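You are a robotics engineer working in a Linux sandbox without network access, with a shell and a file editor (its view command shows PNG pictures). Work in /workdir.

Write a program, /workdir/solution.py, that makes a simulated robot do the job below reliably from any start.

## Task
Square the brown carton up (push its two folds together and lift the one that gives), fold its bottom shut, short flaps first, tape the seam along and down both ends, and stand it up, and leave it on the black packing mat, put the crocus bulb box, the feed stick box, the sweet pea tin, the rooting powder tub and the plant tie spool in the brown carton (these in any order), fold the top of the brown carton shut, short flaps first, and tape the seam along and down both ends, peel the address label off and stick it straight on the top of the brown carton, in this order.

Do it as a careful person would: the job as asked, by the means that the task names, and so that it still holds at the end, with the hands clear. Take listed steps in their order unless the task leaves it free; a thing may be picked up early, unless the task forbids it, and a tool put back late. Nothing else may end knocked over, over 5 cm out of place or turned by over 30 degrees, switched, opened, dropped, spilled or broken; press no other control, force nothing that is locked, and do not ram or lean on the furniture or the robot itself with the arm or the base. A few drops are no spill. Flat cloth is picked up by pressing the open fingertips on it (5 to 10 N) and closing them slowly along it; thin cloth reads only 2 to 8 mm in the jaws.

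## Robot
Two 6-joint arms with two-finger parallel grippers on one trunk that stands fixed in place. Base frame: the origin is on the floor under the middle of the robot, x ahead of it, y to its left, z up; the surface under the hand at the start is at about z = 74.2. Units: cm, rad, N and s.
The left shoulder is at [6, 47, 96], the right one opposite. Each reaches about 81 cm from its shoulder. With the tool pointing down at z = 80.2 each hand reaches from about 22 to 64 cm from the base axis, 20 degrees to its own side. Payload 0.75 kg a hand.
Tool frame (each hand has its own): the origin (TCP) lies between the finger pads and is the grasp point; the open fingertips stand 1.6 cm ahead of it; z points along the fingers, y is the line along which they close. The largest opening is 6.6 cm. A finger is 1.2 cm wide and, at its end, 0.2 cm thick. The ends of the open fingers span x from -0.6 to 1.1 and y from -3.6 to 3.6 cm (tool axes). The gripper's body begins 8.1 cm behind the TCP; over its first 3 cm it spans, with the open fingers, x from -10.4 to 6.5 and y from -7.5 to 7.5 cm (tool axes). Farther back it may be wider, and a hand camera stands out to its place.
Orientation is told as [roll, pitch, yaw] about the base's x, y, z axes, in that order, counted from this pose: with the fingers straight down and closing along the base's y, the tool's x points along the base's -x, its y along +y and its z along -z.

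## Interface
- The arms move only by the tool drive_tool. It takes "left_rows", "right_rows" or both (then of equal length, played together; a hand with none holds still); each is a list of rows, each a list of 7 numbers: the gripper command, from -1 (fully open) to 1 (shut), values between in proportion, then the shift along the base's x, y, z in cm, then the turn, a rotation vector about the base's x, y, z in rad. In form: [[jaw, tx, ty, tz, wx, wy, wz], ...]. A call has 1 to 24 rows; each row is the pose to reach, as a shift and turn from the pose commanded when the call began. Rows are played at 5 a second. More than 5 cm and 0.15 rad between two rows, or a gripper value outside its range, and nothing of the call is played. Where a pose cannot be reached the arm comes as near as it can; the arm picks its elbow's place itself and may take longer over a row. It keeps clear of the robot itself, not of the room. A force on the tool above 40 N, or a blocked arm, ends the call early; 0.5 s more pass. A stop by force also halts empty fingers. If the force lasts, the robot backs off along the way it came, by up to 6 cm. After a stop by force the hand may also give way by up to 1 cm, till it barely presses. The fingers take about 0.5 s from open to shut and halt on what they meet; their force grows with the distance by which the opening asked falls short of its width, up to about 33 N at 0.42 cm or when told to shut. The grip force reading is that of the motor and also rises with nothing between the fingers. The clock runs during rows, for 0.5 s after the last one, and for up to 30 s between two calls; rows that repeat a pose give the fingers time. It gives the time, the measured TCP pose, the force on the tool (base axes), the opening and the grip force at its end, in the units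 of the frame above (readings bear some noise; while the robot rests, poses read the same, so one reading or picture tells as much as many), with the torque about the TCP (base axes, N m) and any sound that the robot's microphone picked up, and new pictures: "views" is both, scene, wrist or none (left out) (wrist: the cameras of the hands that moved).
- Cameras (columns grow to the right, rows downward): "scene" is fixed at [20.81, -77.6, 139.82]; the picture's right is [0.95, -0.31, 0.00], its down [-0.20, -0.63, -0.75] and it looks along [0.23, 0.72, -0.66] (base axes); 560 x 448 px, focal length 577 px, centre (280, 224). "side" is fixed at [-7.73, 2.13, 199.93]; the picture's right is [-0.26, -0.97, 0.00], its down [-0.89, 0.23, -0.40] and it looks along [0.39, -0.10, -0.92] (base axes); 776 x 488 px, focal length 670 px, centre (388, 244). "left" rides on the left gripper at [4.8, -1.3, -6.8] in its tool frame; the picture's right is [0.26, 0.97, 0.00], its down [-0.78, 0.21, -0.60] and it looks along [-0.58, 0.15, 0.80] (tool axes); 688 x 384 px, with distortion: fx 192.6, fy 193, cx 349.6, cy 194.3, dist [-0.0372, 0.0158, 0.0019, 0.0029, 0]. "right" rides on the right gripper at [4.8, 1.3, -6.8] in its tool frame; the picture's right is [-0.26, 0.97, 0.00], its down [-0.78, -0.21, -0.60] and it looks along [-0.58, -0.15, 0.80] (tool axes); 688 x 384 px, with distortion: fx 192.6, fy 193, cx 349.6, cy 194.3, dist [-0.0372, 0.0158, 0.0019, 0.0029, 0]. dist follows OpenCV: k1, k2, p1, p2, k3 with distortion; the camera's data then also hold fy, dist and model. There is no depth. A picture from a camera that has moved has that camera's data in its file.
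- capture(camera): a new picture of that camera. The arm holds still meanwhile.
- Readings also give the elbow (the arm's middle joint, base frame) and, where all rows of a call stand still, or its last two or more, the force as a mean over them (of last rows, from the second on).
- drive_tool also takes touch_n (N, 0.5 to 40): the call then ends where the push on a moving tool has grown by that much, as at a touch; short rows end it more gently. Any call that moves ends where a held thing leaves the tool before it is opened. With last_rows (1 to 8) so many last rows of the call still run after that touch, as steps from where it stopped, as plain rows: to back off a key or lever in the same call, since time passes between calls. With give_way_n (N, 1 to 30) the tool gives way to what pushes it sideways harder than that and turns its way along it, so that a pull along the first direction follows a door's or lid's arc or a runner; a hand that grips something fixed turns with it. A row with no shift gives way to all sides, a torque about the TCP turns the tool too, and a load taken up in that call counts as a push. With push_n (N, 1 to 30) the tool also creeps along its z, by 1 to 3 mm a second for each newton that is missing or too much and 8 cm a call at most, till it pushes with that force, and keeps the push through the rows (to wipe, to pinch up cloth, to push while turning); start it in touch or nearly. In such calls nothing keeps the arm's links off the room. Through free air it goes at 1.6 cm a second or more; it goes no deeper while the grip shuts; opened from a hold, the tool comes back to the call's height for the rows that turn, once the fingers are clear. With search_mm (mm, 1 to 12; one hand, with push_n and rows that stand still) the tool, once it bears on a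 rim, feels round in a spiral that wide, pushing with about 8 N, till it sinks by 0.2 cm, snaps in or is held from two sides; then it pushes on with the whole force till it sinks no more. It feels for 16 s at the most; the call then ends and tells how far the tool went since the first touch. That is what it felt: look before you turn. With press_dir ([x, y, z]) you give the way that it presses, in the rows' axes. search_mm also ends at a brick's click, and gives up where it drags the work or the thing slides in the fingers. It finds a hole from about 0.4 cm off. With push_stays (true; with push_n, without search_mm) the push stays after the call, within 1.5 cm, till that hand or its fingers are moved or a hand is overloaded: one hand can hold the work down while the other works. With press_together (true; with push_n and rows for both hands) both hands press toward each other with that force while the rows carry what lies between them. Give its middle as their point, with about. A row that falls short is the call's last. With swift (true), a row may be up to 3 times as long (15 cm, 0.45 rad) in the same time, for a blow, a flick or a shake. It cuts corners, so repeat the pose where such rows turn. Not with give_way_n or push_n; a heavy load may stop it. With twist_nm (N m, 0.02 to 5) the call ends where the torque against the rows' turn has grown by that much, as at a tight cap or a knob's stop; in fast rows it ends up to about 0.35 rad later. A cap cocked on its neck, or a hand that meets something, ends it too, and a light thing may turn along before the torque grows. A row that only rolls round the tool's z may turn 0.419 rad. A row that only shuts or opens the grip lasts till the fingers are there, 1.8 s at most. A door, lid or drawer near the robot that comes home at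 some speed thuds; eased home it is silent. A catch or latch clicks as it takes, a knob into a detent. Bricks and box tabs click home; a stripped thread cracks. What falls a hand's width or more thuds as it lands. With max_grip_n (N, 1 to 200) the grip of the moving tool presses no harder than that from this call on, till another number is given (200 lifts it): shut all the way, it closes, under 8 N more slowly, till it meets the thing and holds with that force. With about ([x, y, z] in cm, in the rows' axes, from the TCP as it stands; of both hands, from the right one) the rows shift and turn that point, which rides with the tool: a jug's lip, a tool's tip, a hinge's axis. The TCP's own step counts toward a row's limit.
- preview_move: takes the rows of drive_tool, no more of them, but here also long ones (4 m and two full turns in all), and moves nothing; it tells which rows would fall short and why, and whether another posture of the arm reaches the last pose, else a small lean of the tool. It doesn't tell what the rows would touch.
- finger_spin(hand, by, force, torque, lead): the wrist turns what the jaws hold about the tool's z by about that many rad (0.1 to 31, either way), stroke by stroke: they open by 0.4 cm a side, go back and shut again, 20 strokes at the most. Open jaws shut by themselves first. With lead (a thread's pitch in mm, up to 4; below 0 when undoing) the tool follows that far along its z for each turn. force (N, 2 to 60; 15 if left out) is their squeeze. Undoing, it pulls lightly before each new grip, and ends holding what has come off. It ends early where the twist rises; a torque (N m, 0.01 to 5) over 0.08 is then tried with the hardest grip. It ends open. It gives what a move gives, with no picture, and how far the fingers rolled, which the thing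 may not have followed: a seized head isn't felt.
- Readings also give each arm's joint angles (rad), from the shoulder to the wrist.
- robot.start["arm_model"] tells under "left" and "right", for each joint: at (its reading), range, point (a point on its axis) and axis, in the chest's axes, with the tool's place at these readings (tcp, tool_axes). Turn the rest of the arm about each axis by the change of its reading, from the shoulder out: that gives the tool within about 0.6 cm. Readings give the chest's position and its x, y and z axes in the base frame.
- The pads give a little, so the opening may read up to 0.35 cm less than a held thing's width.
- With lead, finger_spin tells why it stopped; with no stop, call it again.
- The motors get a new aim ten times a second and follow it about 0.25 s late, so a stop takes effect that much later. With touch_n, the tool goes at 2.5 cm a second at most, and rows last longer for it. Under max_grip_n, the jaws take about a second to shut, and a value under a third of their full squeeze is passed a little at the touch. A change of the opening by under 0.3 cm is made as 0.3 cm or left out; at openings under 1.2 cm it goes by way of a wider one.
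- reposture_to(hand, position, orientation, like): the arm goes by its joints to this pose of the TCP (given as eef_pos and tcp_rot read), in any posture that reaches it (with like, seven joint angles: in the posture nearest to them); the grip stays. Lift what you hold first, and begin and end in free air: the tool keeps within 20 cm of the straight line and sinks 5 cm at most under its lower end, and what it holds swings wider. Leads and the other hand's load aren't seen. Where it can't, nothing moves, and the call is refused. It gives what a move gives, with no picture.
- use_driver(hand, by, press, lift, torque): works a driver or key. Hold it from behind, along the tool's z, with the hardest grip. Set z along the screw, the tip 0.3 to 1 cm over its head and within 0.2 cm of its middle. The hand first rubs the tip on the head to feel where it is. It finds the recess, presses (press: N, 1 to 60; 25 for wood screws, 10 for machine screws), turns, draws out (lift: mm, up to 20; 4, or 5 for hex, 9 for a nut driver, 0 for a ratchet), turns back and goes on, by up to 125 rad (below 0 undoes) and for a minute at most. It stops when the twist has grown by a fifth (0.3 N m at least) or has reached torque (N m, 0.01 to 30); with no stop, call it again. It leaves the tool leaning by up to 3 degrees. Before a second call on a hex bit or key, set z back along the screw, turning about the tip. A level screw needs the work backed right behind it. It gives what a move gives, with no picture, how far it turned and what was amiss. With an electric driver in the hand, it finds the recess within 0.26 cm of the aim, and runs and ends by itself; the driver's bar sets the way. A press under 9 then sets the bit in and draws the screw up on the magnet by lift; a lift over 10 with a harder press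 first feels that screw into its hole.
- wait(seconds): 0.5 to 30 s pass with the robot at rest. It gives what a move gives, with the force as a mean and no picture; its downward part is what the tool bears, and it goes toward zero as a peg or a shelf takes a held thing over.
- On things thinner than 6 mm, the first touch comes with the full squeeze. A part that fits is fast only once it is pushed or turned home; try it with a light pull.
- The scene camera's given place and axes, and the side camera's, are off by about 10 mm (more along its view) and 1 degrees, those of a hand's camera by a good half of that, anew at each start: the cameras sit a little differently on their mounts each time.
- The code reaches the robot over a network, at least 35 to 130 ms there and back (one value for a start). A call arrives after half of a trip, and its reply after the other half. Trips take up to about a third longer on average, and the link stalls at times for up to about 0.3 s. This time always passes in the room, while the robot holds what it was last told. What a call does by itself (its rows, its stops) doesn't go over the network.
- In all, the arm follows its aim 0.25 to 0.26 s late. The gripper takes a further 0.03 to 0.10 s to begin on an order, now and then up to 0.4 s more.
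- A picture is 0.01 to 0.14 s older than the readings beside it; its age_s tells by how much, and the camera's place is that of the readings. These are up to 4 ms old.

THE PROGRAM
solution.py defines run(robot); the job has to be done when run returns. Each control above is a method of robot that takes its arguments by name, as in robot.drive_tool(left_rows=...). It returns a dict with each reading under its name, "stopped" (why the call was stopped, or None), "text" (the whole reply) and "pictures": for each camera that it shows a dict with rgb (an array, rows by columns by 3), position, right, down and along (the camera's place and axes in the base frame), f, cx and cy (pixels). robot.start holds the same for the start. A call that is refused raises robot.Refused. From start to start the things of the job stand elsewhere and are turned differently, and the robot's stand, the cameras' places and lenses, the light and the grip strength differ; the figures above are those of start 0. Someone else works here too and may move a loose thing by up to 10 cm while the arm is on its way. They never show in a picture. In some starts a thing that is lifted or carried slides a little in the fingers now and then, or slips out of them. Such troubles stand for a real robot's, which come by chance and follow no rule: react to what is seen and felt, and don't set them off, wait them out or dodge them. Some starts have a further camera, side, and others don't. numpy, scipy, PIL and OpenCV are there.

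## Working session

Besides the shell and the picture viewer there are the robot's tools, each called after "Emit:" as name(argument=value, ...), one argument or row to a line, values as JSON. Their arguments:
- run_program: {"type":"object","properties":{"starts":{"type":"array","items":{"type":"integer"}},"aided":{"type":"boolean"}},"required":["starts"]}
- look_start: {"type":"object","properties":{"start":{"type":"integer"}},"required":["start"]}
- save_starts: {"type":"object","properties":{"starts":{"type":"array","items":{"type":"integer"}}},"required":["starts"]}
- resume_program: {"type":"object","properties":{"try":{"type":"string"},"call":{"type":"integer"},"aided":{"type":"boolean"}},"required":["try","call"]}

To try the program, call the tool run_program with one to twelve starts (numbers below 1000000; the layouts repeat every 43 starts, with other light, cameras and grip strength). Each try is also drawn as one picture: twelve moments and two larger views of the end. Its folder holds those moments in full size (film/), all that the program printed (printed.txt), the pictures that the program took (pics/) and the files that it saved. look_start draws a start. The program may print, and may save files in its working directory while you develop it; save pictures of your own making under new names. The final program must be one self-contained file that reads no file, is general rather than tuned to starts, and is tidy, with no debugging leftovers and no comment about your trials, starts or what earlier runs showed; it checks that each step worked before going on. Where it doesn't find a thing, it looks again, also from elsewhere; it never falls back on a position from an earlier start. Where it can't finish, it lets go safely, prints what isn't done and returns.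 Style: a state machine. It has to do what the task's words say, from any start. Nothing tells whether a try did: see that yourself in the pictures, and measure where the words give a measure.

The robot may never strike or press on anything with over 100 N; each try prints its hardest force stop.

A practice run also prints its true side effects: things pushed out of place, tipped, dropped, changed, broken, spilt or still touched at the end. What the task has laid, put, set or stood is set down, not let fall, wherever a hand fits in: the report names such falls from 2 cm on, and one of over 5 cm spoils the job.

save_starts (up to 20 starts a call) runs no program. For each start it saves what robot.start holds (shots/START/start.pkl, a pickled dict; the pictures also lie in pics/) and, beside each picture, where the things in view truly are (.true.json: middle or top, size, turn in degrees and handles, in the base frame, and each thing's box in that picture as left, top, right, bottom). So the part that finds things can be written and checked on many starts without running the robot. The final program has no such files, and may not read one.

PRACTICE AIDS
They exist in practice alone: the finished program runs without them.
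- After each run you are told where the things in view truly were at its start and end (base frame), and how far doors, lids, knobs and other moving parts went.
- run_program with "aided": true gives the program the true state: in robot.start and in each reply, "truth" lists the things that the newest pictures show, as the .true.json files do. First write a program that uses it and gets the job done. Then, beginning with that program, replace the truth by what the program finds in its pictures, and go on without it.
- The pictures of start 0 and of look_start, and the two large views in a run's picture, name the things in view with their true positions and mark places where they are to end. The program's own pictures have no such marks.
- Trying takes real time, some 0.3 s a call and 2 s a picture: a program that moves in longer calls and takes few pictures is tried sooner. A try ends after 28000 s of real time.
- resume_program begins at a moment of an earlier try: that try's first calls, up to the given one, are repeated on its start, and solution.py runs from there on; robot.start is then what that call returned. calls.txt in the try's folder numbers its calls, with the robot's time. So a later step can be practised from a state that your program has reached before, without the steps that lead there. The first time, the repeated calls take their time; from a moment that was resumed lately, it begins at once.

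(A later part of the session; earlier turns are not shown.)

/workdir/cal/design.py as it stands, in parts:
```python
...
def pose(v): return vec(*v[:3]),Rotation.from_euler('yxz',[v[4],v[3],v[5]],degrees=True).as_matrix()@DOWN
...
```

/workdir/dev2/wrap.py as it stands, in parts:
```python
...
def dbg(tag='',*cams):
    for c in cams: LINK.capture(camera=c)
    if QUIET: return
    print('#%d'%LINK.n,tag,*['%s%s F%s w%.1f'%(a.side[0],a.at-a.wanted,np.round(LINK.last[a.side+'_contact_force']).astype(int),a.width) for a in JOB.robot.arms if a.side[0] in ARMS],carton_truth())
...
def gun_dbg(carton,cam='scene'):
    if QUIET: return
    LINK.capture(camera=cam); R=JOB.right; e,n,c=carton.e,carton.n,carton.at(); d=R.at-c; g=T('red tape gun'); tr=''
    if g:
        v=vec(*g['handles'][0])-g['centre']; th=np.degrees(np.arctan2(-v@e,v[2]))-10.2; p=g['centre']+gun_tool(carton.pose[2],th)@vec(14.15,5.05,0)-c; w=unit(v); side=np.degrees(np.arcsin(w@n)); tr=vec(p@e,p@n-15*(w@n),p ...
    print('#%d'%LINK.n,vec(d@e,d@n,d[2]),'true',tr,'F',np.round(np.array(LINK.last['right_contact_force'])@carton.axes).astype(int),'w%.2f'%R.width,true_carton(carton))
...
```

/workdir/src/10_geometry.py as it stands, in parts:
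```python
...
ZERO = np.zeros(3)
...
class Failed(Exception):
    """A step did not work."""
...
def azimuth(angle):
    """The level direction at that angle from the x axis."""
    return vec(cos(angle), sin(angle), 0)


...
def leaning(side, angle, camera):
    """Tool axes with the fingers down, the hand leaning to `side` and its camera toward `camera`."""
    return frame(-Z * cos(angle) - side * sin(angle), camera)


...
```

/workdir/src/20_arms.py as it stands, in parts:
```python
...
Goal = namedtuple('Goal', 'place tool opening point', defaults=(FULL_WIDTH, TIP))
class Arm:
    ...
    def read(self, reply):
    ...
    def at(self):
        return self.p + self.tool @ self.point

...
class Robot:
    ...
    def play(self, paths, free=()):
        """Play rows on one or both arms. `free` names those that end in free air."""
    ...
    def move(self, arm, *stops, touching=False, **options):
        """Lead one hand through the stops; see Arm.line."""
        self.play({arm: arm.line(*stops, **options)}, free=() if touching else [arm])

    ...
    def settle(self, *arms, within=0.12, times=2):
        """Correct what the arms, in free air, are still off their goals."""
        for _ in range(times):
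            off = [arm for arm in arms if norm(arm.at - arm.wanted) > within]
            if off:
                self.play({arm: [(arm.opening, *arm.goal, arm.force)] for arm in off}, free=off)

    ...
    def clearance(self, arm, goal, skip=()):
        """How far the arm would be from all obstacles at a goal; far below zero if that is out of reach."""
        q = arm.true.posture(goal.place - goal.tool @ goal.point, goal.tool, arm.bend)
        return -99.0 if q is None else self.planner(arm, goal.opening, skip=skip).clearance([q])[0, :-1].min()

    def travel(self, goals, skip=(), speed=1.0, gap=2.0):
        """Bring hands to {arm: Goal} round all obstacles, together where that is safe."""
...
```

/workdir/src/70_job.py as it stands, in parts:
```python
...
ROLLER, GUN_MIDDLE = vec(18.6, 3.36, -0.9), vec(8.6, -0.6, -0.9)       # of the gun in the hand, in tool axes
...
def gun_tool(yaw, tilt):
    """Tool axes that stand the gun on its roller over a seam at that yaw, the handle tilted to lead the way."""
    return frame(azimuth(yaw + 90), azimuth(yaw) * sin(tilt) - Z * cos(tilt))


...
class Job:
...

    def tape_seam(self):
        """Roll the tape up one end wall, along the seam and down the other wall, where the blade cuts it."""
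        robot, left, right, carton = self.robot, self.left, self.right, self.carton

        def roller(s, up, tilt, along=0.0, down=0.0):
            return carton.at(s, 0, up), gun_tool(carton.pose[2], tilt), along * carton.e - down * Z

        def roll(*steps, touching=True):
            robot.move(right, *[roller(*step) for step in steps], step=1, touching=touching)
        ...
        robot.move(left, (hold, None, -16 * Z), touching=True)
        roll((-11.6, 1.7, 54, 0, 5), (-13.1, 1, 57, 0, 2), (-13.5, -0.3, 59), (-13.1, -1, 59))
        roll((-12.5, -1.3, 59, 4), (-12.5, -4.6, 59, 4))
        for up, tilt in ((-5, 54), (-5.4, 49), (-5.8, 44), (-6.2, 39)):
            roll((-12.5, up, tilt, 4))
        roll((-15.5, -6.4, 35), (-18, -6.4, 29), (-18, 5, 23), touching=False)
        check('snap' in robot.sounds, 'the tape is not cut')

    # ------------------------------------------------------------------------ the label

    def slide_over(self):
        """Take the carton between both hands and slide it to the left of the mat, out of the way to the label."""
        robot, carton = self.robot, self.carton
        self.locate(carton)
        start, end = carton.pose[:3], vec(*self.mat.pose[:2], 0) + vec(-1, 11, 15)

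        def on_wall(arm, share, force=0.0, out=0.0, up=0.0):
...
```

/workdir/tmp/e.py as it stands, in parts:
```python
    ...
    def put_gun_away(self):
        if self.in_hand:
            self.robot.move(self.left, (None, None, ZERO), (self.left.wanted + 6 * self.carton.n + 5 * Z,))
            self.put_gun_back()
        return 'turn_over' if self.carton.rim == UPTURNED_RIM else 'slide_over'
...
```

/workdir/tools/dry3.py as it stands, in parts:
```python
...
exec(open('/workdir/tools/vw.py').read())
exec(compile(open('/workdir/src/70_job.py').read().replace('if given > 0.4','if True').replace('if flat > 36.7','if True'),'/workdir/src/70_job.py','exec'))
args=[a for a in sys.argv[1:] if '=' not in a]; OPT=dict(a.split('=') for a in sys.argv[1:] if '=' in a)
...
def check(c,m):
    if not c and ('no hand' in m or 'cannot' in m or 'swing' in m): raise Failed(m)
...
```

```bash
cd /workdir && for r in 112 113 114 115 116 117 119 120 121 122 123 124; do echo "--- $r"; head -14 runs/${r}_start81/log.txt | cut -c1-135 | grep -v "^== \|^end" | head -9; done
```

```text
--- 112
  #182 heard rip
#183 [-12.4   0.2   1.6] true [-11.6  -0.6   1.5  31.7] F [ 4 -3  4] w2.08 carton off [-0.9 -0.6  1.3]
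#185 [-14.   -0.6  -0.2] true [-13.7  -0.8  -0.4  34.8] F [ 5 -5 -4] w2.05 carton off [-0.9 -0.6  1.3]
#187 [-14.4  -0.3  -0.4] true [-14.   -0.7  -0.4  49.5] F [ 6 -5 -3] w2.05 carton off [-0.9 -0.6  1.3]
#189 [-13.9  -0.1  -0.7] true [-13.5  -0.6  -0.6  63.2] F [ 5 -5 -2] w2.05 carton off [-0.9 -0.6  1.3]
  #190 heard rip
#191 [-12.   -0.2  -1.2] true [-13.2  -0.9  -3.1  57.6] F [-9  6 -8] w2.21 carton off [-0.9 -0.6  1.3]
#193 [-11.7  -0.1  -2.2] true [-13.1  -1.2  -4.2  57.3] F [-4  0  0] w2.21 carton off [-0.9 -0.6  1.3]
#195 [-11.5  -0.   -4.2] true [-13.   -1.3  -6.2  57.7] F [-4  0  0] w2.24 carton off [-0.9 -0.6  1.3]
--- 113
  #182 heard rip
#183 [-12.3   0.2   1.6] true [-11.6  -0.5   1.5  31.3] F [ 4 -4  4] w2.08 carton off [-0.9 -0.6  1.3]
#185 [-14.   -0.5  -0.2] true [-13.6  -0.7  -0.4  34.9] F [ 6 -5 -4] w2.05 carton off [-0.9 -0.6  1.3]
#187 [-14.1  -0.2  -0.1] true [-13.8  -0.6   0.   62.6] F [ 6 -5 -3] w2.05 carton off [-0.9 -0.6  1.3]
  #188 heard rip
#189 [-12.   -0.2  -0.4] true [-13.   -0.8  -2.2  58.7] F [-10   5  -7] w2.21 carton off [-0.9 -0.6  1.3]
#191 [-11.7  -0.2  -2.1] true [-13.1  -1.2  -4.1  57.8] F [-4  1 -1] w2.21 carton off [-0.9 -0.6  1.3]
#193 [-11.5  -0.   -4.6] true [-13.   -1.5  -6.6  57.7] F [-4  1  0] w2.24 carton off [-0.9 -0.6  1.3]
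#195 [-11.5  -0.   -7.2] true [-13.   -1.3  -9.3  57.7] F [-4 -1  0] w2.24 carton off [-0.9 -0.6  1.3]
--- 114
  #182 heard rip
#183 [-12.3   0.2   1.6] true [-11.6  -0.5   1.5  31.3] F [ 4 -4  4] w2.08 carton off [-0.9 -0.6  1.3]
#185 [-14.   -0.5  -0.2] true [-13.6  -0.7  -0.4  34.9] F [ 6 -5 -4] w2.05 carton off [-0.9 -0.6  1.3]
#187 [-14.   -0.2  -0. ] true [-13.6  -0.6   0.1  69. ] F [ 6 -5 -2] w2.05 carton off [-0.9 -0.6  1.3]
  #188 heard rip
#189 [-12.8  -0.3  -0.5] true [-13.   -0.8  -1.5  67. ] F [-10   4  -7] w2.16 carton off [-0.8 -0.7  1.3]
#191 [-12.6  -0.1  -2.3] true [-13.1  -0.9  -3.4  65.8] F [-4  1  0] w2.16 carton off [-0.8 -0.7  1.3]
#193 [-12.5  -0.1  -4.4] true [-13.1  -1.   -5.7  65.1] F [-3  0  0] w2.18 carton off [-0.8 -0.7  1.3]
#195 [-12.1  -0.1  -4.5] true [-13.   -1.1  -6.3  63.8] F [-4  0 -1] w2.24 carton off [-0.8 -0.7  1.3]
--- 115
  #182 heard rip
#183 [-12.3   0.2   1.6] true [-11.6  -0.5   1.5  31.3] F [ 4 -4  4] w2.08 carton off [-0.9 -0.6  1.3]
#185 [-14.   -0.5  -0.2] true [-13.6  -0.7  -0.4  34.9] F [ 6 -5 -4] w2.05 carton off [-0.9 -0.6  1.3]
#187 [-14.   -0.1   0.6] true [-13.6  -0.6   0.8  68.2] F [ 7 -5 -2] w2.05 carton off [-0.9 -0.6  1.3]
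#189 [-12.1  -0.    1.3] true [-11.9  -0.6   0.7  68.9] F [-13   4  -5] w2.11 carton off [-0.1 -0.8  3.3]
#191 [-10.3   0.3   1. ] true [-10.3  -1.    1.3  74.2] F [-8  2  6] w2.11 carton off [ 0.2 -1.   3.3]
#193 [-10.6   0.5   0.5] true [-10.4  -1.1   1.2  76.7] F [-8  0  9] w2.11 carton off [ 0.1 -0.7  3.3]
#195 [-11.3   0.6  -1.1] true [-10.5  -1.1   1.2  82.2] F [-11  -2  10] w2.18 carton off [ 0.1 -0.5  3.3]
#197 [-12.5   0.6  -1.9] true [-10.7  -1.5   0.9  74.4] F [-13   0   6] w2.29 carton off [ 0.2 -0.2  3.3]
--- 116
  #182 heard rip
#183 [-12.3   0.2   1.6] true [-11.6  -0.5   1.5  31.3] F [ 4 -4  4] w2.08 carton off [-0.9 -0.6  1.3]
#185 [-14.   -0.6  -0.2] true [-13.6  -0.8  -0.4  34.9] F [ 5 -5 -4] w2.05 carton off [-0.9 -0.6  1.3]
#187 [-14.   -0.1  -0.4] true [-13.6  -0.6  -0.2  68.2] F [ 6 -5 -2] w2.05 carton off [-0.9 -0.6  1.3]
  #188 heard rip
#189 [-11.4  -0.1  -0.4] true [-13.1  -1.2  -3.3  60.5] F [-10   3  -8] w2.34 carton off [-0.9 -0.6  1.3]
#191 [-11.2  -0.   -0.4] true [-13.2  -1.3  -3.5  59.7] F [-6  1 -1] w2.34 carton off [-0.9 -0.6  1.3]
#193 [-11.1  -0.1  -1.9] true [-13.1  -1.4  -5.1  59.9] F [-6  0  0] w2.37 carton off [-0.9 -0.6  1.3]
#195 [-11.   -0.2  -3.9] true [-13.2  -1.3  -7.3  59. ] F [-6  0  0] w2.39 carton off [-0.9 -0.6  1.3]
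--- 117
  #182 heard rip
#183 [-12.3   0.2   1.6] true [-11.6  -0.5   1.5  31.3] F [ 4 -4  4] w2.08 carton off [-0.9 -0.6  1.3]
#185 [-14.   -0.6  -0.2] true [-13.6  -0.8  -0.4  34.9] F [ 5 -5 -4] w2.05 carton off [-0.9 -0.6  1.3]
#187 [-14.   -0.1  -0.6] true [-13.6  -0.5  -0.3  81.6] F [ 7 -5 -1] w2.05 carton off [-0.9 -0.6  1.3]
  #188 heard rip
#189 [-12.7  -0.1  -1. ] true [-12.8  -1.4  -1.6  80.4] F [-13   4  -8] w2.16 carton off [-0.6 -0.6  2.3]
#191 [-12.5  -0.2  -2.1] true [-12.6  -1.4  -2.7  80.4] F [-6 -1  0] w2.13 carton off [-0.6 -0.7  2.3]
#193 [-12.5  -0.1  -4. ] true [-12.7  -1.3  -4.8  79.8] F [-2 -5  1] w2.13 carton off [-0.6 -0.7  2.3]
#195 [-12.5  -0.   -6. ] true [-12.7  -1.2  -6.8  79.8] F [-2 -5  1] w2.13 carton off [-0.6 -0.7  2.3]
--- 119
trial -10 5
  #172 heard rip
#173 [11.5  0.1 -3.6] true [12.2 -0.4 -4.7 -9.2] F [ 9  6 -6] w2.08 carton off [-0.9 -0.6  1.3]
--- 120
#173 [11.5 -0.  -3.5] true [12.  -0.4 -4.5 -9.7] F [10  6 -7] w2.08 carton off [-0.9 -0.6  1.3]
#176 [8.6 0.1 3.3] true [ 9.  -0.4  2.4 -8.4] F [ 5  6 -5] w2.05 carton off [-0.9 -0.6  1.3]
  #177 heard rrip
#178 [2.9 0.  1.9] true [ 2.6 -0.9  1.3 -4.7] F [4 5 5] w2.08 carton off [-0.9 -0.6  1.3]
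  #181 heard rrrip
#182 [-9.1  0.   1.7] true [-8.7 -0.8  1.5 25.4] F [ 4 -3  4] w2.08 carton off [-1.  -0.7  1.3]
  #185 heard rip
#186 [-14.5  -0.2  -0.1] true [-14.2  -0.7  -0.1  50. ] F [ 5 -5 -3] w2.05 carton off [-0.9 -0.6  1.3]
#189 [-11.9  -0.2  -4.1] true [-13.   -0.7  -5.8  55.4] F [-9  5 -7] w2.24 carton off [-0.8 -0.7  1.3]
--- 121
#183 [-3.8 -0.   3.1] true [-3.2 -0.6  2.6 11.7] F [-3  8 -4] w2.05 carton off [-0.9 -0.6  1.3]
#185 [-9.1 -0.2  3.4] true [-8.9 -0.8  3.  10.5] F [ 3 -6 -6] w2.05 carton off [-0.9 -0.6  1.3]
f 1
#187 [-4.1  0.   2. ] true [-3.9 -0.7  1.5  9.9] F [-1  6 -2] w2.05 carton off [-0.9 -0.6  1.3]
  #188 heard snap, rip
#189 [-9. -0.  2.] true [-8.7 -0.7  1.5 10.7] F [ 2 -6 -3] w2.05 carton off [-0.9 -0.6  1.3]
f 2
  #190 heard rip
#191 [-4.1  0.   2. ] true [-4.  -0.7  1.5  9.5] F [-1  5 -2] w2.05 carton off [-0.9 -0.6  1.3]
--- 122
#172 [11.7 -1.6 -4.1] true [12.1 -1.2 -5.1 -9.7] F [ 8  4 -8] w2.08 carton off [-0.9 -0.6  1.3]
#174 [11.5 -1.4 -3. ] true [12.  -1.  -4.  -9.7] F [  5   0 -10] w2.11 carton off [-0.9 -0.6  1.3]
#176 [11.5 -1.4 -1.7] true [12.2 -0.9 -2.8 -9.2] F [  4   0 -10] w2.11 carton off [-0.9 -0.6  1.3]
#178 [11.5 -1.5 -0.6] true [12.1 -1.  -1.6 -9.3] F [  4   0 -10] w2.11 carton off [-0.9 -0.6  1.3]
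#180 [8.7 0.  3.2] true [ 8.7 -0.4  2.3 -9.2] F [ 5  6 -4] w2.05 carton off [-0.9 -0.6  1.3]
  #181 heard rrip
#182 [ 3.  -0.2  1.9] true [ 2.6 -1.   1.4 -4.7] F [3 3 6] w2.08 carton off [-0.9 -0.8  1.3]
  #185 heard rrrip
#186 [-9.1  0.1  1.7] true [-8.6 -0.7  1.5 25.7] F [ 4 -4  5] w2.08 carton off [-1.  -0.7  1.3]
--- 123
side 13
side2 13
front 13
back 13
--- 124
  #182 heard rip
#183 [-12.3   0.2   1.6] true [-11.6  -0.9   1.5  31.3   1.4 -47.   85. ] F [ 4 -4  4] w2.08 carton off [-0.9 -0.6  1.3]
[26.1, -4.3, 108.0] [[21.6, 0.1, 115.1]] [ 24.2  -0.6 111.2] [ 36.7 -32.6 -87.1] [67.7 73.6  1. ]
#185 [-14.   -0.6  -0.2] true [-13.6  -1.2  -0.4  34.9   1.5 -47.   84. ] F [ 5 -5 -4] w2.05 carton off [-0.9 -0.6  1.3]
[23.8, -2.5, 105.9] [[19.0, 2.2, 112.6]] [ 21.7   1.4 108.9] [ 40.3 -39.2 -82.7] [67.3 73.9 -2.2]
#187 [-14.   -0.1  -0.6] true [-13.6  -0.6  -0.3  81.6   0.6 -44.   84. ] F [ 7 -5 -1] w2.05 carton off [-0.9 -0.6  1.3]
[17.1, 4.0, 98.6] [[10.1, 10.5, 98.3]] [14.3  8.3 97.5] [ 73.  -66.4 -16.1] [67.3 73.9  0. ]
  #188 heard rip
#189 [-12.7  -0.1  -1. ] true [-12.8  -3.4  -1.6  80.4   7.8 -50.   87. ] F [-13   4  -8] w2.16 carton off [-0.6 -0.6  2.3]
```

```bash
cd /workdir && cat > tmp/x2.py <<'EOF'
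def x_g(self):
    robot, left, right, carton = self.robot, self.left, self.right, self.carton
    def roller(s, up, tilt, along=0.0, down=0.0, n=0.0):
        return carton.at(s, n, up), gun_tool(carton.pose[2], tilt), along * carton.e - down * Z
    def row(*a):
        p,t,F=roller(*a); return (0,p-t@ROLLER,t,F)
    robot.travel({right: Goal(*roller(15, -3.8, -45)[:2], 0, ROLLER)}); robot.settle(right)
    for tilt,up in ((-45,-3.5),(-35,-1.3),(-25,-3.5),(-17,-1.3),(-55,-3.5)):
        print('trial',tilt)
        robot.move(right,roller(14,up,tilt)); robot.sounds=''
        for s in (11.5,10.8,10.1,9.4):
            robot.play({right:[row(s,up,tilt)]}); gun_dbg(carton)
            if 'rip' in robot.sounds: break
        robot.move(right,roller(14,up,tilt),touching=True)
    return 'done'
EOF
./mk -r 107_start81 x_tape FIRST=x_g ARMS=r tmp/x1.py tmp/x2.py
```

```text
107_start81 167; 
```

Emit:
resume_program(
  try="107_start81",
  call=167,
  aided=true,
)

```text
start 81: the program ran to its end; ended at 316 s after 35 calls; force stops 0; side effects: sw carton back bottom is still touched; sw carton front bottom is still touched; sw gun is still touched; picture: runs/129_start81/film.png
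truly, at the start (base frame, cm): brown carton middle [38.5, 0.5, 74.4], turned -90.0 degrees; black packing mat top [38.5, -7.0, 74.2], turned 90.0 degrees; crocus bulb box middle [42.2, 19.1, 76.1], turned 167.0 degrees; brown carton inside top [34.0, 0.5, 82.0], turned -90.0 degrees; feed stick box middle [40.1, 32.0, 75.2], turned 94.0 degrees; sweet pea tin middle [56.8, 1.0, 75.2], turned -118.0 degrees; rooting powder tub middle [51.4, 30.5, 76.0], turned -148.0 degrees; plant tie spool middle [54.8, 9.7, 76.2], turned -179.0 degrees; address label middle [61.5, -17.0, 81.5], turned -90.0 degrees; hanging planter middle [57.0, 41.0, 121.1], turned 90.0 degrees; brown carton back bottom flap middle [29.6, -14.5, 75.3], turned to 0.0 degrees (shut 90.0, open 0.0); brown carton back wall middle [38.5, -14.5, 75.3], turned to 178.0 degrees (shut 90.0, open 0.0); brown carton left wall middle [38.5, 4.0, 75.0], turned to 2.0 degrees (shut 90.0, open 0.0); brown carton left top flap middle [47.0, 4.0, 75.0], turned to 0.0 degrees (shut 90.0, open 0.0); brown carton front bottom flap middle [29.6, 0.5, 74.4], turned to 0.0 degrees (shut 90.0, open 0.0); brown carton left bottom flap middle [30.0, 4.0, 75.0], turned to 0.0 degrees (shut 90.0, open 0.0)
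truly, at the end (base frame, cm): brown carton middle [41.0, -7.9, 86.8], turned 138.0 degrees; crocus bulb box middle [42.3, 19.3, 76.1], turned 166.0 degrees; brown carton inside top [35.8, -13.6, 91.3], turned 138.0 degrees; feed stick box middle [40.1, 32.0, 75.2], turned 94.0 degrees; sweet pea tin middle [29.6, 27.4, 75.1], turned -39.0 degrees; rooting powder tub middle [51.4, 30.5, 76.0], turned -148.0 degrees; plant tie spool middle [54.8, 9.7, 76.2], turned -179.0 degrees; address label middle [61.5, -17.0, 81.5], turned -90.0 degrees; brown carton right bottom flap middle [30.7, -8.8, 91.3], turned to 92.4 degrees (shut 90.0, open 0.0); brown carton right wall middle [27.7, -6.4, 86.8], turned to 92.3 degrees (shut 90.0, open 0.0); red tape gun middle [58.0, -33.4, 91.5], turned 133.0 degrees; brown carton front bottom flap middle [38.4, -10.7, 91.9], turned to 89.4 degrees (shut 90.0, open 0.0); brown carton back bottom flap middle [33.7, -16.9, 91.9], turned to 90.4 degrees (shut 90.0, open 0.0); brown carton back wall middle [31.2, -19.7, 86.8], turned to 87.7 degrees (shut 90.0, open 0.0); brown carton left bottom flap middle [41.4, -18.9, 91.4], turned to 91.8 degrees (shut 90.0, open 0.0); brown carton right top flap middle [27.8, -6.3, 78.3], turned to -0.0 degrees (shut 90.0, open 0.0)
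truly, parts that move: brown carton back bottom flap turns from 90 (shut) to 0 (open) degrees: 0 at the start, 0 to 90.4 on the way, 90.4 at the end; brown carton back wall turns from 90 (shut) to 0 (open) degrees: 178 at the start, 87.6 to 178 on the way, 87.7 at the end; brown carton left wall turns from 90 (shut) to 0 (open) degrees: 2 at the start, 2 to 2 on the way, 2 at the end; brown carton left top flap turns from 90 (shut) to 0 (open) degrees: 0 at the start, 0 to 0 on the way, 0 at the end; brown carton front bottom flap turns from 90 (shut) to 0 (open) degrees: 0 at the start, 0 to 89.4 on the way, 89.4 at the end; brown carton left bottom flap turns from 90 (shut) to 0 (open) degrees: 0 at the start, 0 to 91.8 on the way, 91.8 at the end; brown carton right bottom flap turns from 90 (shut) to 0 (open) degrees: 92.5 at the start, 92.4 to 92.5 on the way, 92.4 at the end; brown carton right wall turns from 90 (shut) to 0 (open) degrees: 92.4 at the start, 92.3 to 92.4 on the way, 92.3 at the end
09:47:21 trial -45
 trial -35
 trial -25
 trial -17
 trial -55
 end #202 t316 real 21
```

```bash
cd /workdir && cat runs/129*/log.txt
```

```text
== #167 t292 r0 x_g
trial -45
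  #172 heard rip
#173 [12.3 -0.1 -3.4] true [ 12.1  -0.2  -4.3 -43.3  -2.8 135.   95. ] F [ 9  5 -8] w2.08 carton off [-0.9 -0.6  1.3]
trial -35
  #176 heard rip
#177 [12.1 -0.1 -1.3] true [ 11.9  -0.2  -2.3 -33.2  -2.3 135.   94. ] F [ 8  5 -6] w2.08 carton off [-0.9 -0.6  1.3]
trial -25
  #180 heard snap, rip
#181 [11.9 -0.1 -3.6] true [ 12.    0.1  -4.5 -22.5  -2.7 134.   93. ] F [ 7  6 -8] w2.08 carton off [-0.9 -0.6  1.3]
trial -17
#185 [11.8 -0.1 -1.3] true [ 12.1  -0.   -2.2 -14.8  -2.4 134.   93. ] F [ 6  5 -6] w2.08 carton off [-0.9 -0.6  1.3]
#187 [11.8 -0.2 -1.4] true [ 12.1  -0.2  -2.2 -14.8  -2.4 132.   93. ] F [ 9  6 -6] w2.08 carton off [-0.9 -0.6  1.3]
#189 [11.6 -0.2 -1.3] true [ 12.   -0.4  -2.3 -13.9  -2.3 131.   93. ] F [ 9  5 -6] w2.08 carton off [-0.9 -0.6  1.3]
#191 [11.  -0.2 -1.3] true [ 11.9  -0.2  -2.5 -11.8  -2.6 128.   93. ] F [10  5 -6] w2.13 carton off [-0.9 -0.6  1.3]
  #192 heard rip
trial -55
#195 [12.2 -0.1 -4. ] true [ 11.7   0.2  -5.3 -53.   -3.5 135.   96. ] F [10  5 -9] w2.08 carton off [-1.1 -0.9  0.3]
#197 [12.1 -0.1 -3.9] true [ 11.8   0.1  -5.3 -52.7  -3.9 134.   96. ] F [11  4 -9] w2.08 carton off [-1.1 -0.9  0.3]
#199 [12.1 -0.1 -3.8] true [ 11.8  -0.   -5.4 -51.6  -4.8 133.   96. ] F [13  4 -9] w2.08 carton off [-1.1 -0.9  0.3]
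#201 [11.4 -0.  -3.7] true [ 11.8   0.6  -6.6 -47.4  -6.3 131.   96. ] F [13  5 -9] w2.24 carton off [-1.1 -0.9  0.3]
  #202 heard snap
end #202 t316 real 21
```

```bash
cd /workdir && cat > tmp/x2.py <<'EOF'
def x_g(self):
    robot, left, right, carton = self.robot, self.left, self.right, self.carton
    def roller(s, up, tilt, along=0.0, down=0.0, n=0.5):
        return carton.at(s, n, up), gun_tool(carton.pose[2], tilt), along * carton.e - down * Z
    def roll(*steps, touching=True, step=1):
        robot.move(right, *[roller(*st) for st in steps], step=step, touching=touching); gun_dbg(carton)
    robot.travel({right: Goal(*roller(15, -3.6, -32)[:2], 0, ROLLER)}); robot.settle(right)
    roll((12.7,-3.6,-32),(12.6,-3.6,-32,-4))
    for up in (-2.6,-1.6,-0.6,0.4): roll((12.6,up,-32,-4))
    roll((14.1,0.8,-30),(14.1,3.5,-20),(8.8,3.5,-10))
    roll((8.8, 1.8, -10, 0, 8), (2.5, 1.8, -5, 0, 8))
    robot.move(left, (None, None, ZERO), (left.wanted + 3 * Z - carton.e,))
    side, hold = azimuth(carton.pose[2] + 125), carton.at(1, 4, 0.55)
    robot.travel({left: Goal(hold + 10 * (side + Z), leaning(side, 58, -Z), 0)})
    roll((-3.5, 1.8, 10, 0, 8), (-9, 1.7, 25, 0, 8))
    robot.move(left, (hold + 1.5 * Z,))
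    robot.move(left, (hold, None, -16 * Z), touching=True)
    roll((-12.3,1.4,30,0,6),(-13.6,1.0,36,0,5),(-14.4,0.2,50))
    N=0.8
    roll((-14.2,-0.5,65,0,0,N)); robot.sounds=''
    for up in (-0.5,-1.5,-2.5,-3.5,-4.5,-5.5): roll((-12.0,up,65,0,0,N))
    roll((-19, -4, 45), (-22, 5, 23), touching=False)
    self.put_gun_away()
    return 'x_look'
EOF
./mk -r 107_start81 x_tape FIRST=x_g ARMS=r tmp/x1.py tmp/x2.py
```

```text
107_start81 167; 
```

Emit:
resume_program(
  try="107_start81",
  call=167,
  aided=true,
)

```text
start 81: the program ran to its end; ended at 378 s after 56 calls; force stops 0; side effects: none; picture: runs/130_start81/film.png
truly, at the start (base frame, cm): brown carton middle [38.5, 0.5, 74.4], turned -90.0 degrees; black packing mat top [38.5, -7.0, 74.2], turned 90.0 degrees; crocus bulb box middle [42.2, 19.1, 76.1], turned 167.0 degrees; brown carton inside top [34.0, 0.5, 82.0], turned -90.0 degrees; feed stick box middle [40.1, 32.0, 75.2], turned 94.0 degrees; sweet pea tin middle [56.8, 1.0, 75.2], turned -118.0 degrees; rooting powder tub middle [51.4, 30.5, 76.0], turned -148.0 degrees; plant tie spool middle [54.8, 9.7, 76.2], turned -179.0 degrees; address label middle [61.5, -17.0, 81.5], turned -90.0 degrees; hanging planter middle [57.0, 41.0, 121.1], turned 90.0 degrees; brown carton back bottom flap middle [29.6, -14.5, 75.3], turned to 0.0 degrees (shut 90.0, open 0.0); brown carton back wall middle [38.5, -14.5, 75.3], turned to 178.0 degrees (shut 90.0, open 0.0); brown carton left wall middle [38.5, 4.0, 75.0], turned to 2.0 degrees (shut 90.0, open 0.0); brown carton left top flap middle [47.0, 4.0, 75.0], turned to 0.0 degrees (shut 90.0, open 0.0); brown carton front bottom flap middle [29.6, 0.5, 74.4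], turned to 0.0 degrees (shut 90.0, open 0.0); brown carton left bottom flap middle [30.0, 4.0, 75.0], turned to 0.0 degrees (shut 90.0, open 0.0)
truly, at the end (base frame, cm): brown carton middle [41.2, -7.8, 86.8], turned 139.0 degrees; crocus bulb box middle [42.3, 19.3, 76.1], turned 166.0 degrees; brown carton inside top [36.1, -13.6, 91.3], turned 139.0 degrees; feed stick box middle [40.1, 32.0, 75.2], turned 94.0 degrees; sweet pea tin middle [29.6, 27.4, 75.1], turned -39.0 degrees; rooting powder tub middle [51.4, 30.5, 76.0], turned -148.0 degrees; plant tie spool middle [54.8, 9.7, 76.2], turned -179.0 degrees; address label middle [61.5, -17.0, 81.5], turned -90.0 degrees; brown carton right wall middle [27.9, -6.5, 86.8], turned to 92.4 degrees (shut 90.0, open 0.0); brown carton left wall middle [44.8, -21.2, 86.8], turned to 92.4 degrees (shut 90.0, open 0.0); brown carton right bottom flap middle [30.9, -8.9, 91.4], turned to 92.5 degrees (shut 90.0, open 0.0); brown carton left bottom flap middle [41.8, -18.8, 91.4], turned to 91.6 degrees (shut 90.0, open 0.0); red tape gun middle [43.2, -36.3, 76.9], turned 5.0 degrees; brown carton left top flap middle [44.8, -21.2, 78.4], turned to 0.0 degrees (shut 90.0, open 0.0); brown carton right top flap middle [27.9, -6.5, 78.4], turned to -0.0 degrees (shut 90.0, open 0.0); brown carton front bottom flap middle [38.7, -10.7, 91.9], turned to 90.4 degrees (shut 90.0, open 0.0)
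truly, parts that move: brown carton back bottom flap turns from 90 (shut) to 0 (open) degrees: 0 at the start, 0 to 90.4 on the way, 90.1 at the end; brown carton back wall turns from 90 (shut) to 0 (open) degrees: 178 at the start, 87.6 to 178 on the way, 87.6 at the end; brown carton left wall turns from 90 (shut) to 0 (open) degrees: 2 at the start, 2 to 92.4 on the way, 92.4 at the end; brown carton left top flap turns from 90 (shut) to 0 (open) degrees: 0 at the start, 0 to 0 on the way, 0 at the end; brown carton front bottom flap turns from 90 (shut) to 0 (open) degrees: 0 at the start, 0 to 90.4 on the way, 90.4 at the end; brown carton left bottom flap turns from 90 (shut) to 0 (open) degrees: 0 at the start, 0 to 91.8 on the way, 91.6 at the end; brown carton right bottom flap turns from 90 (shut) to 0 (open) degrees: 92.5 at the start, 92.5 to 92.5 on the way, 92.5 at the end; brown carton right wall turns from 90 (shut) to 0 (open) degrees: 92.4 at the start, 92.4 to 92.4 on the way, 92.4 at the end
09:48:42 end #223 t378 real 54
```

```bash
cd /workdir && cat runs/130*/log.txt
```

```text
== #167 t292 r0 x_g
#171 [12.1  0.5 -3.5] true [ 12.    0.4  -4.5 -31.4  -1.4 137.   94. ] F [ 8  4 -8] w2.08 carton off [-0.9 -0.6  1.3]
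#173 [11.9  0.5 -2.4] true [ 12.    0.5  -3.5 -31.   -1.8 136.   94. ] F [  3  -1 -10] w2.08 carton off [-0.9 -0.6  1.3]
#175 [11.9  0.5 -1.4] true [ 12.    0.5  -2.5 -31.2  -1.8 136.   94. ] F [  4   0 -10] w2.08 carton off [-0.9 -0.6  1.3]
#177 [11.9  0.5 -0.4] true [ 11.9   0.7  -1.5 -31.4  -2.2 136.   94. ] F [  3   0 -10] w2.08 carton off [-0.9 -0.6  1.3]
#179 [11.9  0.5  0.6] true [ 12.    0.6  -0.6 -31.   -1.8 136.   94. ] F [  3   0 -10] w2.08 carton off [-0.9 -0.6  1.3]
#181 [8.6 0.4 3.3] true [  8.8   0.5   2.4  -8.8  -2.1 131.   92. ] F [ 5  6 -3] w2.05 carton off [-0.9 -0.6  1.3]
  #182 heard rrip
#183 [2.9 0.4 1.9] true [  2.6  -0.6   1.4  -4.6   0.7 152.   89. ] F [3 4 6] w2.08 carton off [-0.9 -0.6  1.3]
  #186 heard rrrip
#187 [-9.1  0.5  1.8] true [ -8.6  -0.7   1.5  25.7   2.  -48.   86. ] F [ 4 -4  4] w2.05 carton off [-0.9 -0.6  1.3]
  #190 heard rip
#191 [-14.6   0.3  -0. ] true [-14.3  -0.6  -0.1  49.5   1.5 -46.   84. ] F [ 5 -5 -2] w2.05 carton off [-0.9 -0.6  1.3]
#193 [-14.3   0.8  -0.6] true [-14.   -0.2  -0.5  65.2   1.8 -45.   84. ] F [ 6 -5 -2] w2.05 carton off [-0.9 -0.6  1.3]
#195 [-13.    0.6  -1.2] true [-13.   -0.3  -1.8  63.3   0.5 -44.   84. ] F [-10   6  -7] w2.13 carton off [-0.9 -0.6  1.3]
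#197 [-12.9   0.6  -1.5] true [-13.1  -0.3  -2.3  62.2   0.5 -44.   84. ] F [-4  0 -1] w2.11 carton off [-0.9 -0.6  1.3]
#199 [-12.9   0.6  -2.5] true [-13.1  -0.4  -3.3  62.    0.9 -44.   84. ] F [-3  0  0] w2.13 carton off [-0.9 -0.6  1.3]
#201 [-12.9   0.7  -3.5] true [-13.1  -0.4  -4.3  62.    0.9 -44.   84. ] F [-4  1  0] w2.11 carton off [-0.9 -0.6  1.3]
#203 [-12.9   0.7  -4.5] true [-13.1  -0.4  -5.3  62.    0.9 -44.   85. ] F [-4  0 -1] w2.13 carton off [-0.9 -0.6  1.3]
#205 [-12.9   0.7  -5.5] true [-13.1  -0.3  -6.3  62.2   0.5 -44.   85. ] F [-4  0  1] w2.13 carton off [-0.9 -0.6  1.3]
  #207 heard snap
#208 [-22.1   0.4   4.3] true [-22.8  -0.4   3.7  20.5   1.8 -51.   85. ] F [-2  0 -9] w2.13 carton off [-0.9 -0.6  1.3]
== #218 t366 r48 x_look
end #223 t378 real 54
```

View /workdir/runs/130_start81/ends.png

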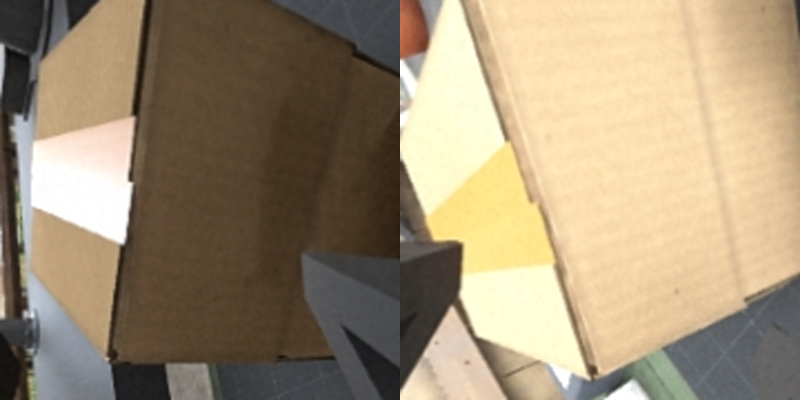

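```bash
cd /workdir && cat > tmp/x2.py <<'EOF'
def x_g(self):
    robot, left, right, carton = self.robot, self.left, self.right, self.carton
    def roller(s, up, tilt, along=0.0, down=0.0, n=0.3):
        return carton.at(s, n, up), gun_tool(carton.pose[2], tilt), along * carton.e - down * Z
    def roll(*steps, touching=True, step=1):
        robot.move(right, *[roller(*st) for st in steps], step=step, touching=touching); gun_dbg(carton)
    def dab(end,up,tilt,n):
        for depth in (1,1.6,2.2,2.8):
            robot.move(right,roller(end*14.8,up,tilt,0,0,n),touching=True); robot.sounds=''
            robot.move(right,roller(end*(12.6-depth),up,tilt,0,0,n),step=9,touching=True); gun_dbg(carton)
            robot.move(right,roller(end*14.8,up,tilt,0,0,n),touching=True)
            if 'rip' in robot.sounds: return
    robot.travel({right: Goal(*roller(15, -3.6, -32)[:2], 0, ROLLER)}); robot.settle(right)
    for up in (-3.6,-1.6,0.3): dab(1,up,-32,NS)
    roll((14.1,3.5,-20),(8.8,3.5,-10))
    roll((8.8, 1.8, -10, 0, 8), (2.5, 1.8, -5, 0, 8))
    robot.move(left, (None, None, ZERO), (left.wanted + 3 * Z - carton.e,))
    side, hold = azimuth(carton.pose[2] + 125), carton.at(1, 4, 0.55)
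    robot.travel({left: Goal(hold + 10 * (side + Z), leaning(side, 58, -Z), 0)})
    roll((-3.5, 1.8, 10, 0, 8), (-9, 1.7, 25, 0, 8))
    robot.move(left, (hold + 1.5 * Z,))
    robot.move(left, (hold, None, -16 * Z), touching=True)
    roll((-12.3,1.4,30,0,6),(-13.6,1.0,36,0,5),(-14.4,0.2,50))
    for up in (-0.5,-2.7): dab(-1,up,64,NF)
    roll((-19, -4, 45), (-22, 5, 23), touching=False)
    self.put_gun_away()
    return 'x_look'
NS=0.5;NF=0.8
EOF
./mk -r 107_start81 x_tape FIRST=x_g ARMS=r tmp/x1.py tmp/x2.py
```

```text
107_start81 167; 
```

Emit:
resume_program(
  try="107_start81",
  call=167,
  aided=true,
)

```text
start 81: the program ran to its end; ended at 400 s after 84 calls; force stops 0; side effects: none; picture: runs/131_start81/film.png
truly, at the start (base frame, cm): brown carton middle [38.5, 0.5, 74.4], turned -90.0 degrees; black packing mat top [38.5, -7.0, 74.2], turned 90.0 degrees; crocus bulb box middle [42.2, 19.1, 76.1], turned 167.0 degrees; brown carton inside top [34.0, 0.5, 82.0], turned -90.0 degrees; feed stick box middle [40.1, 32.0, 75.2], turned 94.0 degrees; sweet pea tin middle [56.8, 1.0, 75.2], turned -118.0 degrees; rooting powder tub middle [51.4, 30.5, 76.0], turned -148.0 degrees; plant tie spool middle [54.8, 9.7, 76.2], turned -179.0 degrees; address label middle [61.5, -17.0, 81.5], turned -90.0 degrees; hanging planter middle [57.0, 41.0, 121.1], turned 90.0 degrees; brown carton back bottom flap middle [29.6, -14.5, 75.3], turned to 0.0 degrees (shut 90.0, open 0.0); brown carton back wall middle [38.5, -14.5, 75.3], turned to 178.0 degrees (shut 90.0, open 0.0); brown carton left wall middle [38.5, 4.0, 75.0], turned to 2.0 degrees (shut 90.0, open 0.0); brown carton left top flap middle [47.0, 4.0, 75.0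], turned to 0.0 degrees (shut 90.0, open 0.0); brown carton front bottom flap middle [29.6, 0.5, 74.4], turned to 0.0 degrees (shut 90.0, open 0.0); brown carton left bottom flap middle [30.0, 4.0, 75.0], turned to 0.0 degrees (shut 90.0, open 0.0)
truly, at the end (base frame, cm): brown carton middle [41.3, -7.9, 86.8], turned 140.0 degrees; crocus bulb box middle [42.3, 19.3, 76.1], turned 166.0 degrees; brown carton inside top [36.4, -13.8, 91.3], turned 140.0 degrees; feed stick box middle [40.1, 32.0, 75.2], turned 94.0 degrees; sweet pea tin middle [29.6, 27.4, 75.1], turned -39.0 degrees; rooting powder tub middle [51.4, 30.5, 76.0], turned -148.0 degrees; plant tie spool middle [54.8, 9.7, 76.2], turned -179.0 degrees; address label middle [61.5, -17.0, 81.5], turned -90.0 degrees; brown carton left wall middle [45.2, -21.2, 86.8], turned to 92.3 degrees (shut 90.0, open 0.0); brown carton right wall middle [28.1, -6.8, 86.8], turned to 92.3 degrees (shut 90.0, open 0.0); brown carton left bottom flap middle [42.2, -18.9, 91.4], turned to 91.6 degrees (shut 90.0, open 0.0); brown carton right bottom flap middle [31.1, -9.2, 91.4], turned to 92.4 degrees (shut 90.0, open 0.0); red tape gun middle [43.6, -36.1, 76.9], turned 4.0 degrees; brown carton left top flap middle [45.2, -21.2, 78.4], turned to 0.0 degrees (shut 90.0, open 0.0); brown carton right top flap middle [28.1, -6.8, 78.4], turned to -0.0 degrees (shut 90.0, open 0.0); brown carton back bottom flap middle [34.4, -17.2, 91.9], turned to 90.1 degrees (shut 90.0, open 0.0)
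truly, parts that move: brown carton back bottom flap turns from 90 (shut) to 0 (open) degrees: 0 at the start, 0 to 90.4 on the way, 90.1 at the end; brown carton back wall turns from 90 (shut) to 0 (open) degrees: 178 at the start, 87.6 to 178 on the way, 87.7 at the end; brown carton left wall turns from 90 (shut) to 0 (open) degrees: 2 at the start, 2 to 92.3 on the way, 92.3 at the end; brown carton left top flap turns from 90 (shut) to 0 (open) degrees: 0 at the start, 0 to 0 on the way, 0 at the end; brown carton front bottom flap turns from 90 (shut) to 0 (open) degrees: 0 at the start, 0 to 90.4 on the way, 90.4 at the end; brown carton left bottom flap turns from 90 (shut) to 0 (open) degrees: 0 at the start, 0 to 91.8 on the way, 91.6 at the end; brown carton right bottom flap turns from 90 (shut) to 0 (open) degrees: 92.5 at the start, 92.4 to 92.5 on the way, 92.4 at the end; brown carton right wall turns from 90 (shut) to 0 (open) degrees: 92.4 at the start, 92.3 to 92.4 on the way, 92.3 at the end
09:51:00 end #251 t400 real 72
```

```bash
cd /workdir && cat runs/131*/log.txt
```

```text
== #167 t292 r0 x_g
#172 [12.1  0.5 -3.8] true [ 12.    0.2  -4.7 -30.2  -1.8 135.   94. ] F [ 8  5 -8] w2.08 carton off [-0.9 -0.6  1.3]
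#176 [11.7  0.5 -4. ] true [ 11.8   0.5  -5.1 -29.2  -2.6 134.   94. ] F [ 8  5 -8] w2.08 carton off [-1.  -0.6  2.3]
#180 [11.4  0.5 -4. ] true [ 11.7   0.6  -5.4 -28.3  -3.4 132.   94. ] F [ 9  6 -9] w2.11 carton off [-1.1 -0.7  2.3]
#184 [11.   0.4 -4. ] true [ 11.6   0.6  -5.6 -27.1  -3.8 131.   95. ] F [10  5 -8] w2.13 carton off [-1.4 -0.7  1.3]
#188 [11.5  0.5 -2.2] true [ 11.5   1.1  -3.4 -30.1  -3.5 133.   95. ] F [ 7  6 -7] w2.08 carton off [-1.4 -0.7  1.3]
  #191 heard rip
#192 [11.3  0.4 -2.1] true [ 11.4   0.9  -3.5 -29.1  -3.4 132.   95. ] F [ 8  6 -6] w2.08 carton off [-1.4 -0.7  1.3]
#196 [11.4  0.5 -0.3] true [ 11.4   1.4  -1.5 -30.1  -4.3 132.   95. ] F [ 7  6 -7] w2.08 carton off [-1.4 -0.7  1.3]
  #199 heard rip
#200 [11.2  0.4 -0.3] true [ 11.3   1.1  -1.6 -29.7  -3.9 132.   95. ] F [ 7  6 -6] w2.08 carton off [-1.4 -0.7  1.3]
#203 [8.5 0.2 3.1] true [  8.7   1.2   2.   -9.1  -4.2 120.   94. ] F [ 6  6 -4] w2.05 carton off [-1.4 -0.7  1.3]
  #204 heard rrip
#205 [2.8 0.2 1.9] true [  1.8  -0.8   1.4  -7.2   0.6 144.   89. ] F [4 3 6] w2.08 carton off [-1.3 -0.8  1.3]
  #208 heard rrrip
#209 [-9.1  0.3  1.9] true [ -8.6  -1.    1.5  25.4   1.6 -47.   87. ] F [ 2 -4  5] w2.00 carton off [-1.5 -0.8  1.3]
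  #212 heard rip
#213 [-14.5   0.   -0. ] true [-14.   -0.8  -0.1  50.2   1.1 -45.   86. ] F [ 6 -5 -2] w2.00 carton off [-1.4 -0.7  1.3]
  #215 heard rip
#216 [-13.    0.4  -1.2] true [-13.6  -0.8  -2.5  59.3   1.2 -44.   86. ] F [-10   5  -8] w2.13 carton off [-1.3 -0.8  1.3]
#220 [-12.5   0.6  -3.6] true [-13.6  -1.   -5.5  56.9   2.5 -45.   86. ] F [-9  5 -8] w2.18 carton off [-1.3 -0.7  1.3]
#224 [-11.7   0.6  -3.5] true [-13.2  -0.9  -5.8  55.4   2.5 -46.   87. ] F [-9  6 -8] w2.26 carton off [-0.9 -0.6  2.3]
#228 [-11.4   0.6  -3.4] true [-13.2  -1.2  -6.1  54.2   2.9 -46.   88. ] F [-10   5  -8] w2.29 carton off [-0.8 -0.6  2.3]
#232 [-10.9   0.7  -3.4] true [-13.   -1.6  -6.4  52.7   3.7 -47.   88. ] F [-10   5  -8] w2.34 carton off [-0.6 -0.6  2.3]
  #234 heard snap
#236 [-22.    0.2   4.3] true [-23.6  -0.1   3.3  17.8  -0.  -45.   88. ] F [-1  0 -9] w2.16 carton off [-0.6 -0.6  2.3]
== #246 t388 r65 x_look
end #251 t400 real 72
```

View /workdir/runs/131_start81/ends.png

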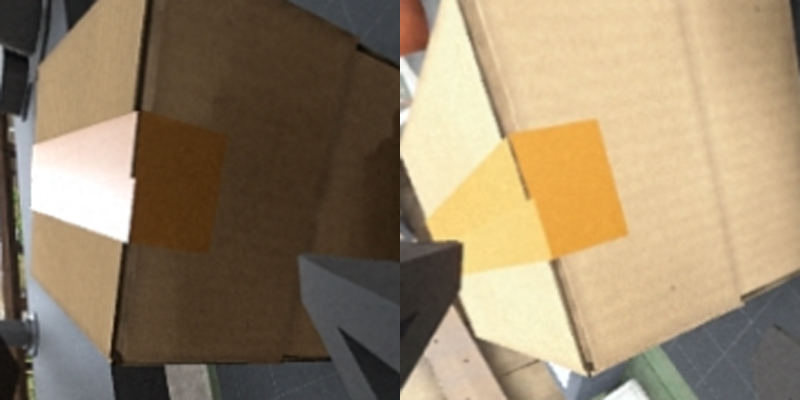

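```bash
cd /workdir && cat tools/ed.py && cat > tmp/e.py <<'EOF'
import re
p='src/70_job.py'; s=open(p).read()
a=s.index("    def tape_seam(self):"); b=s.index("    # ------------------------------------------------------------------------ the label")
s=s[:a]+'''    def on_seam(self, s, up, tilt, down=0.0, across=0.9):
        """A stop for the roller's axle, at a place along the seam and above the carton's rim."""
        return self.carton.at(s, across, up), gun_tool(self.carton.pose[2], tilt), -down * Z

    def tape_end(self, end, heights, tilt, across):
        """Press the tape onto an end wall in brisk dabs, as a steady push would twist the gun in the fingers."""
        robot = self.robot
        for depth in (11.3, 10.6, 10):
            robot.sounds = ''
            robot.move(self.right, *[self.on_seam(end * s, up, tilt, 0, across) for up in heights
                                     for s in (14.6, depth, depth, 14.6)], step=9, touching=True)
            gun_dbg(self.carton)
            if robot.sounds.count('rip') > 1:
                return
        raise Failed('the tape does not stick to an end wall')

    def tape_seam(self):
        """Lay the tape up one end wall, along the seam and down the other wall, and tear it off over the blade."""
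        robot, left, right, carton = self.robot, self.left, self.right, self.carton

        def roll(*stops):
            robot.move(right, *[self.on_seam(*stop) for stop in stops], step=1, touching=True)
            gun_dbg(carton)

        def start(tilt):
            return Goal(*self.on_seam(15, -4.2, tilt, 0, 0)[:2], 0, ROLLER)

        tilt = max(range(-30, -5, 5), key=lambda tilt: min(1.0, robot.clearance(right, start(tilt), ['carton'])))
        dbg('tilt %d' % tilt)
        robot.travel({right: start(tilt)})
        robot.settle(right)
        self.tape_end(1, (-4.2, -3.4, -2.6, -1.3, 0), tilt, 0)
        robot.sounds = ''
        roll((14.1, 3.5, -15), (9.3, 3.5, -10), (9.3, 1.8, -10, 8), (2.5, 1.8, -5, 8))
        robot.move(left, (None, None, ZERO), (left.wanted + 3 * Z - carton.e,))
        side, hold = azimuth(carton.pose[2] + 125), carton.at(1, 4, 0.55)
        robot.travel({left: Goal(hold + 10 * (side + Z), leaning(side, 58, -Z), 0)})
        roll((-3.5, 1.8, 10, 8), (-9, 1.7, 25, 8))
        robot.move(left, (hold + 1.5 * Z,))
        robot.move(left, (hold, None, -16 * Z), touching=True)
        roll((-12.3, 1.4, 30, 6), (-13.6, 1, 36, 5), (-14.4, 0.2, 50), (-14.8, -0.6, 64))
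        check(robot.sounds.count('rip') > 3, 'the tape does not stick along the seam')
        self.tape_end(-1, (-0.6, -1.6, -2.5, -3.3, -4), 64, 1.2)
        robot.move(right, self.on_seam(-19, -4, 45), self.on_seam(-22, 5, 23), step=1)
        check('snap' in robot.sounds, 'the tape is not cut')

'''+s[b:]
open(p,'w').write(s)
EOF
python3 tmp/e.py && ./mk -r 107_start81 x_tape ARMS=r tmp/x1.py
```

```text
def edit(f):
    global s,fn
    fn='/workdir/'+f; s=open(fn).read()
def rep(a,b,count=1):
    global s
    assert s.count(a)==count,(s.count(a),a)
    s=s.replace(a,b); open(fn,'w').write(s)
def cut(a,b,new):
    "replace from a up to (not including) b"
    global s
    assert s.count(a)==1,(s.count(a),a)
    i=s.index(a); j=s.index(b,i+len(a)) if b else len(s)
    s=s[:i]+new+s[j:]; open(fn,'w').write(s)
107_start81 167; 
```

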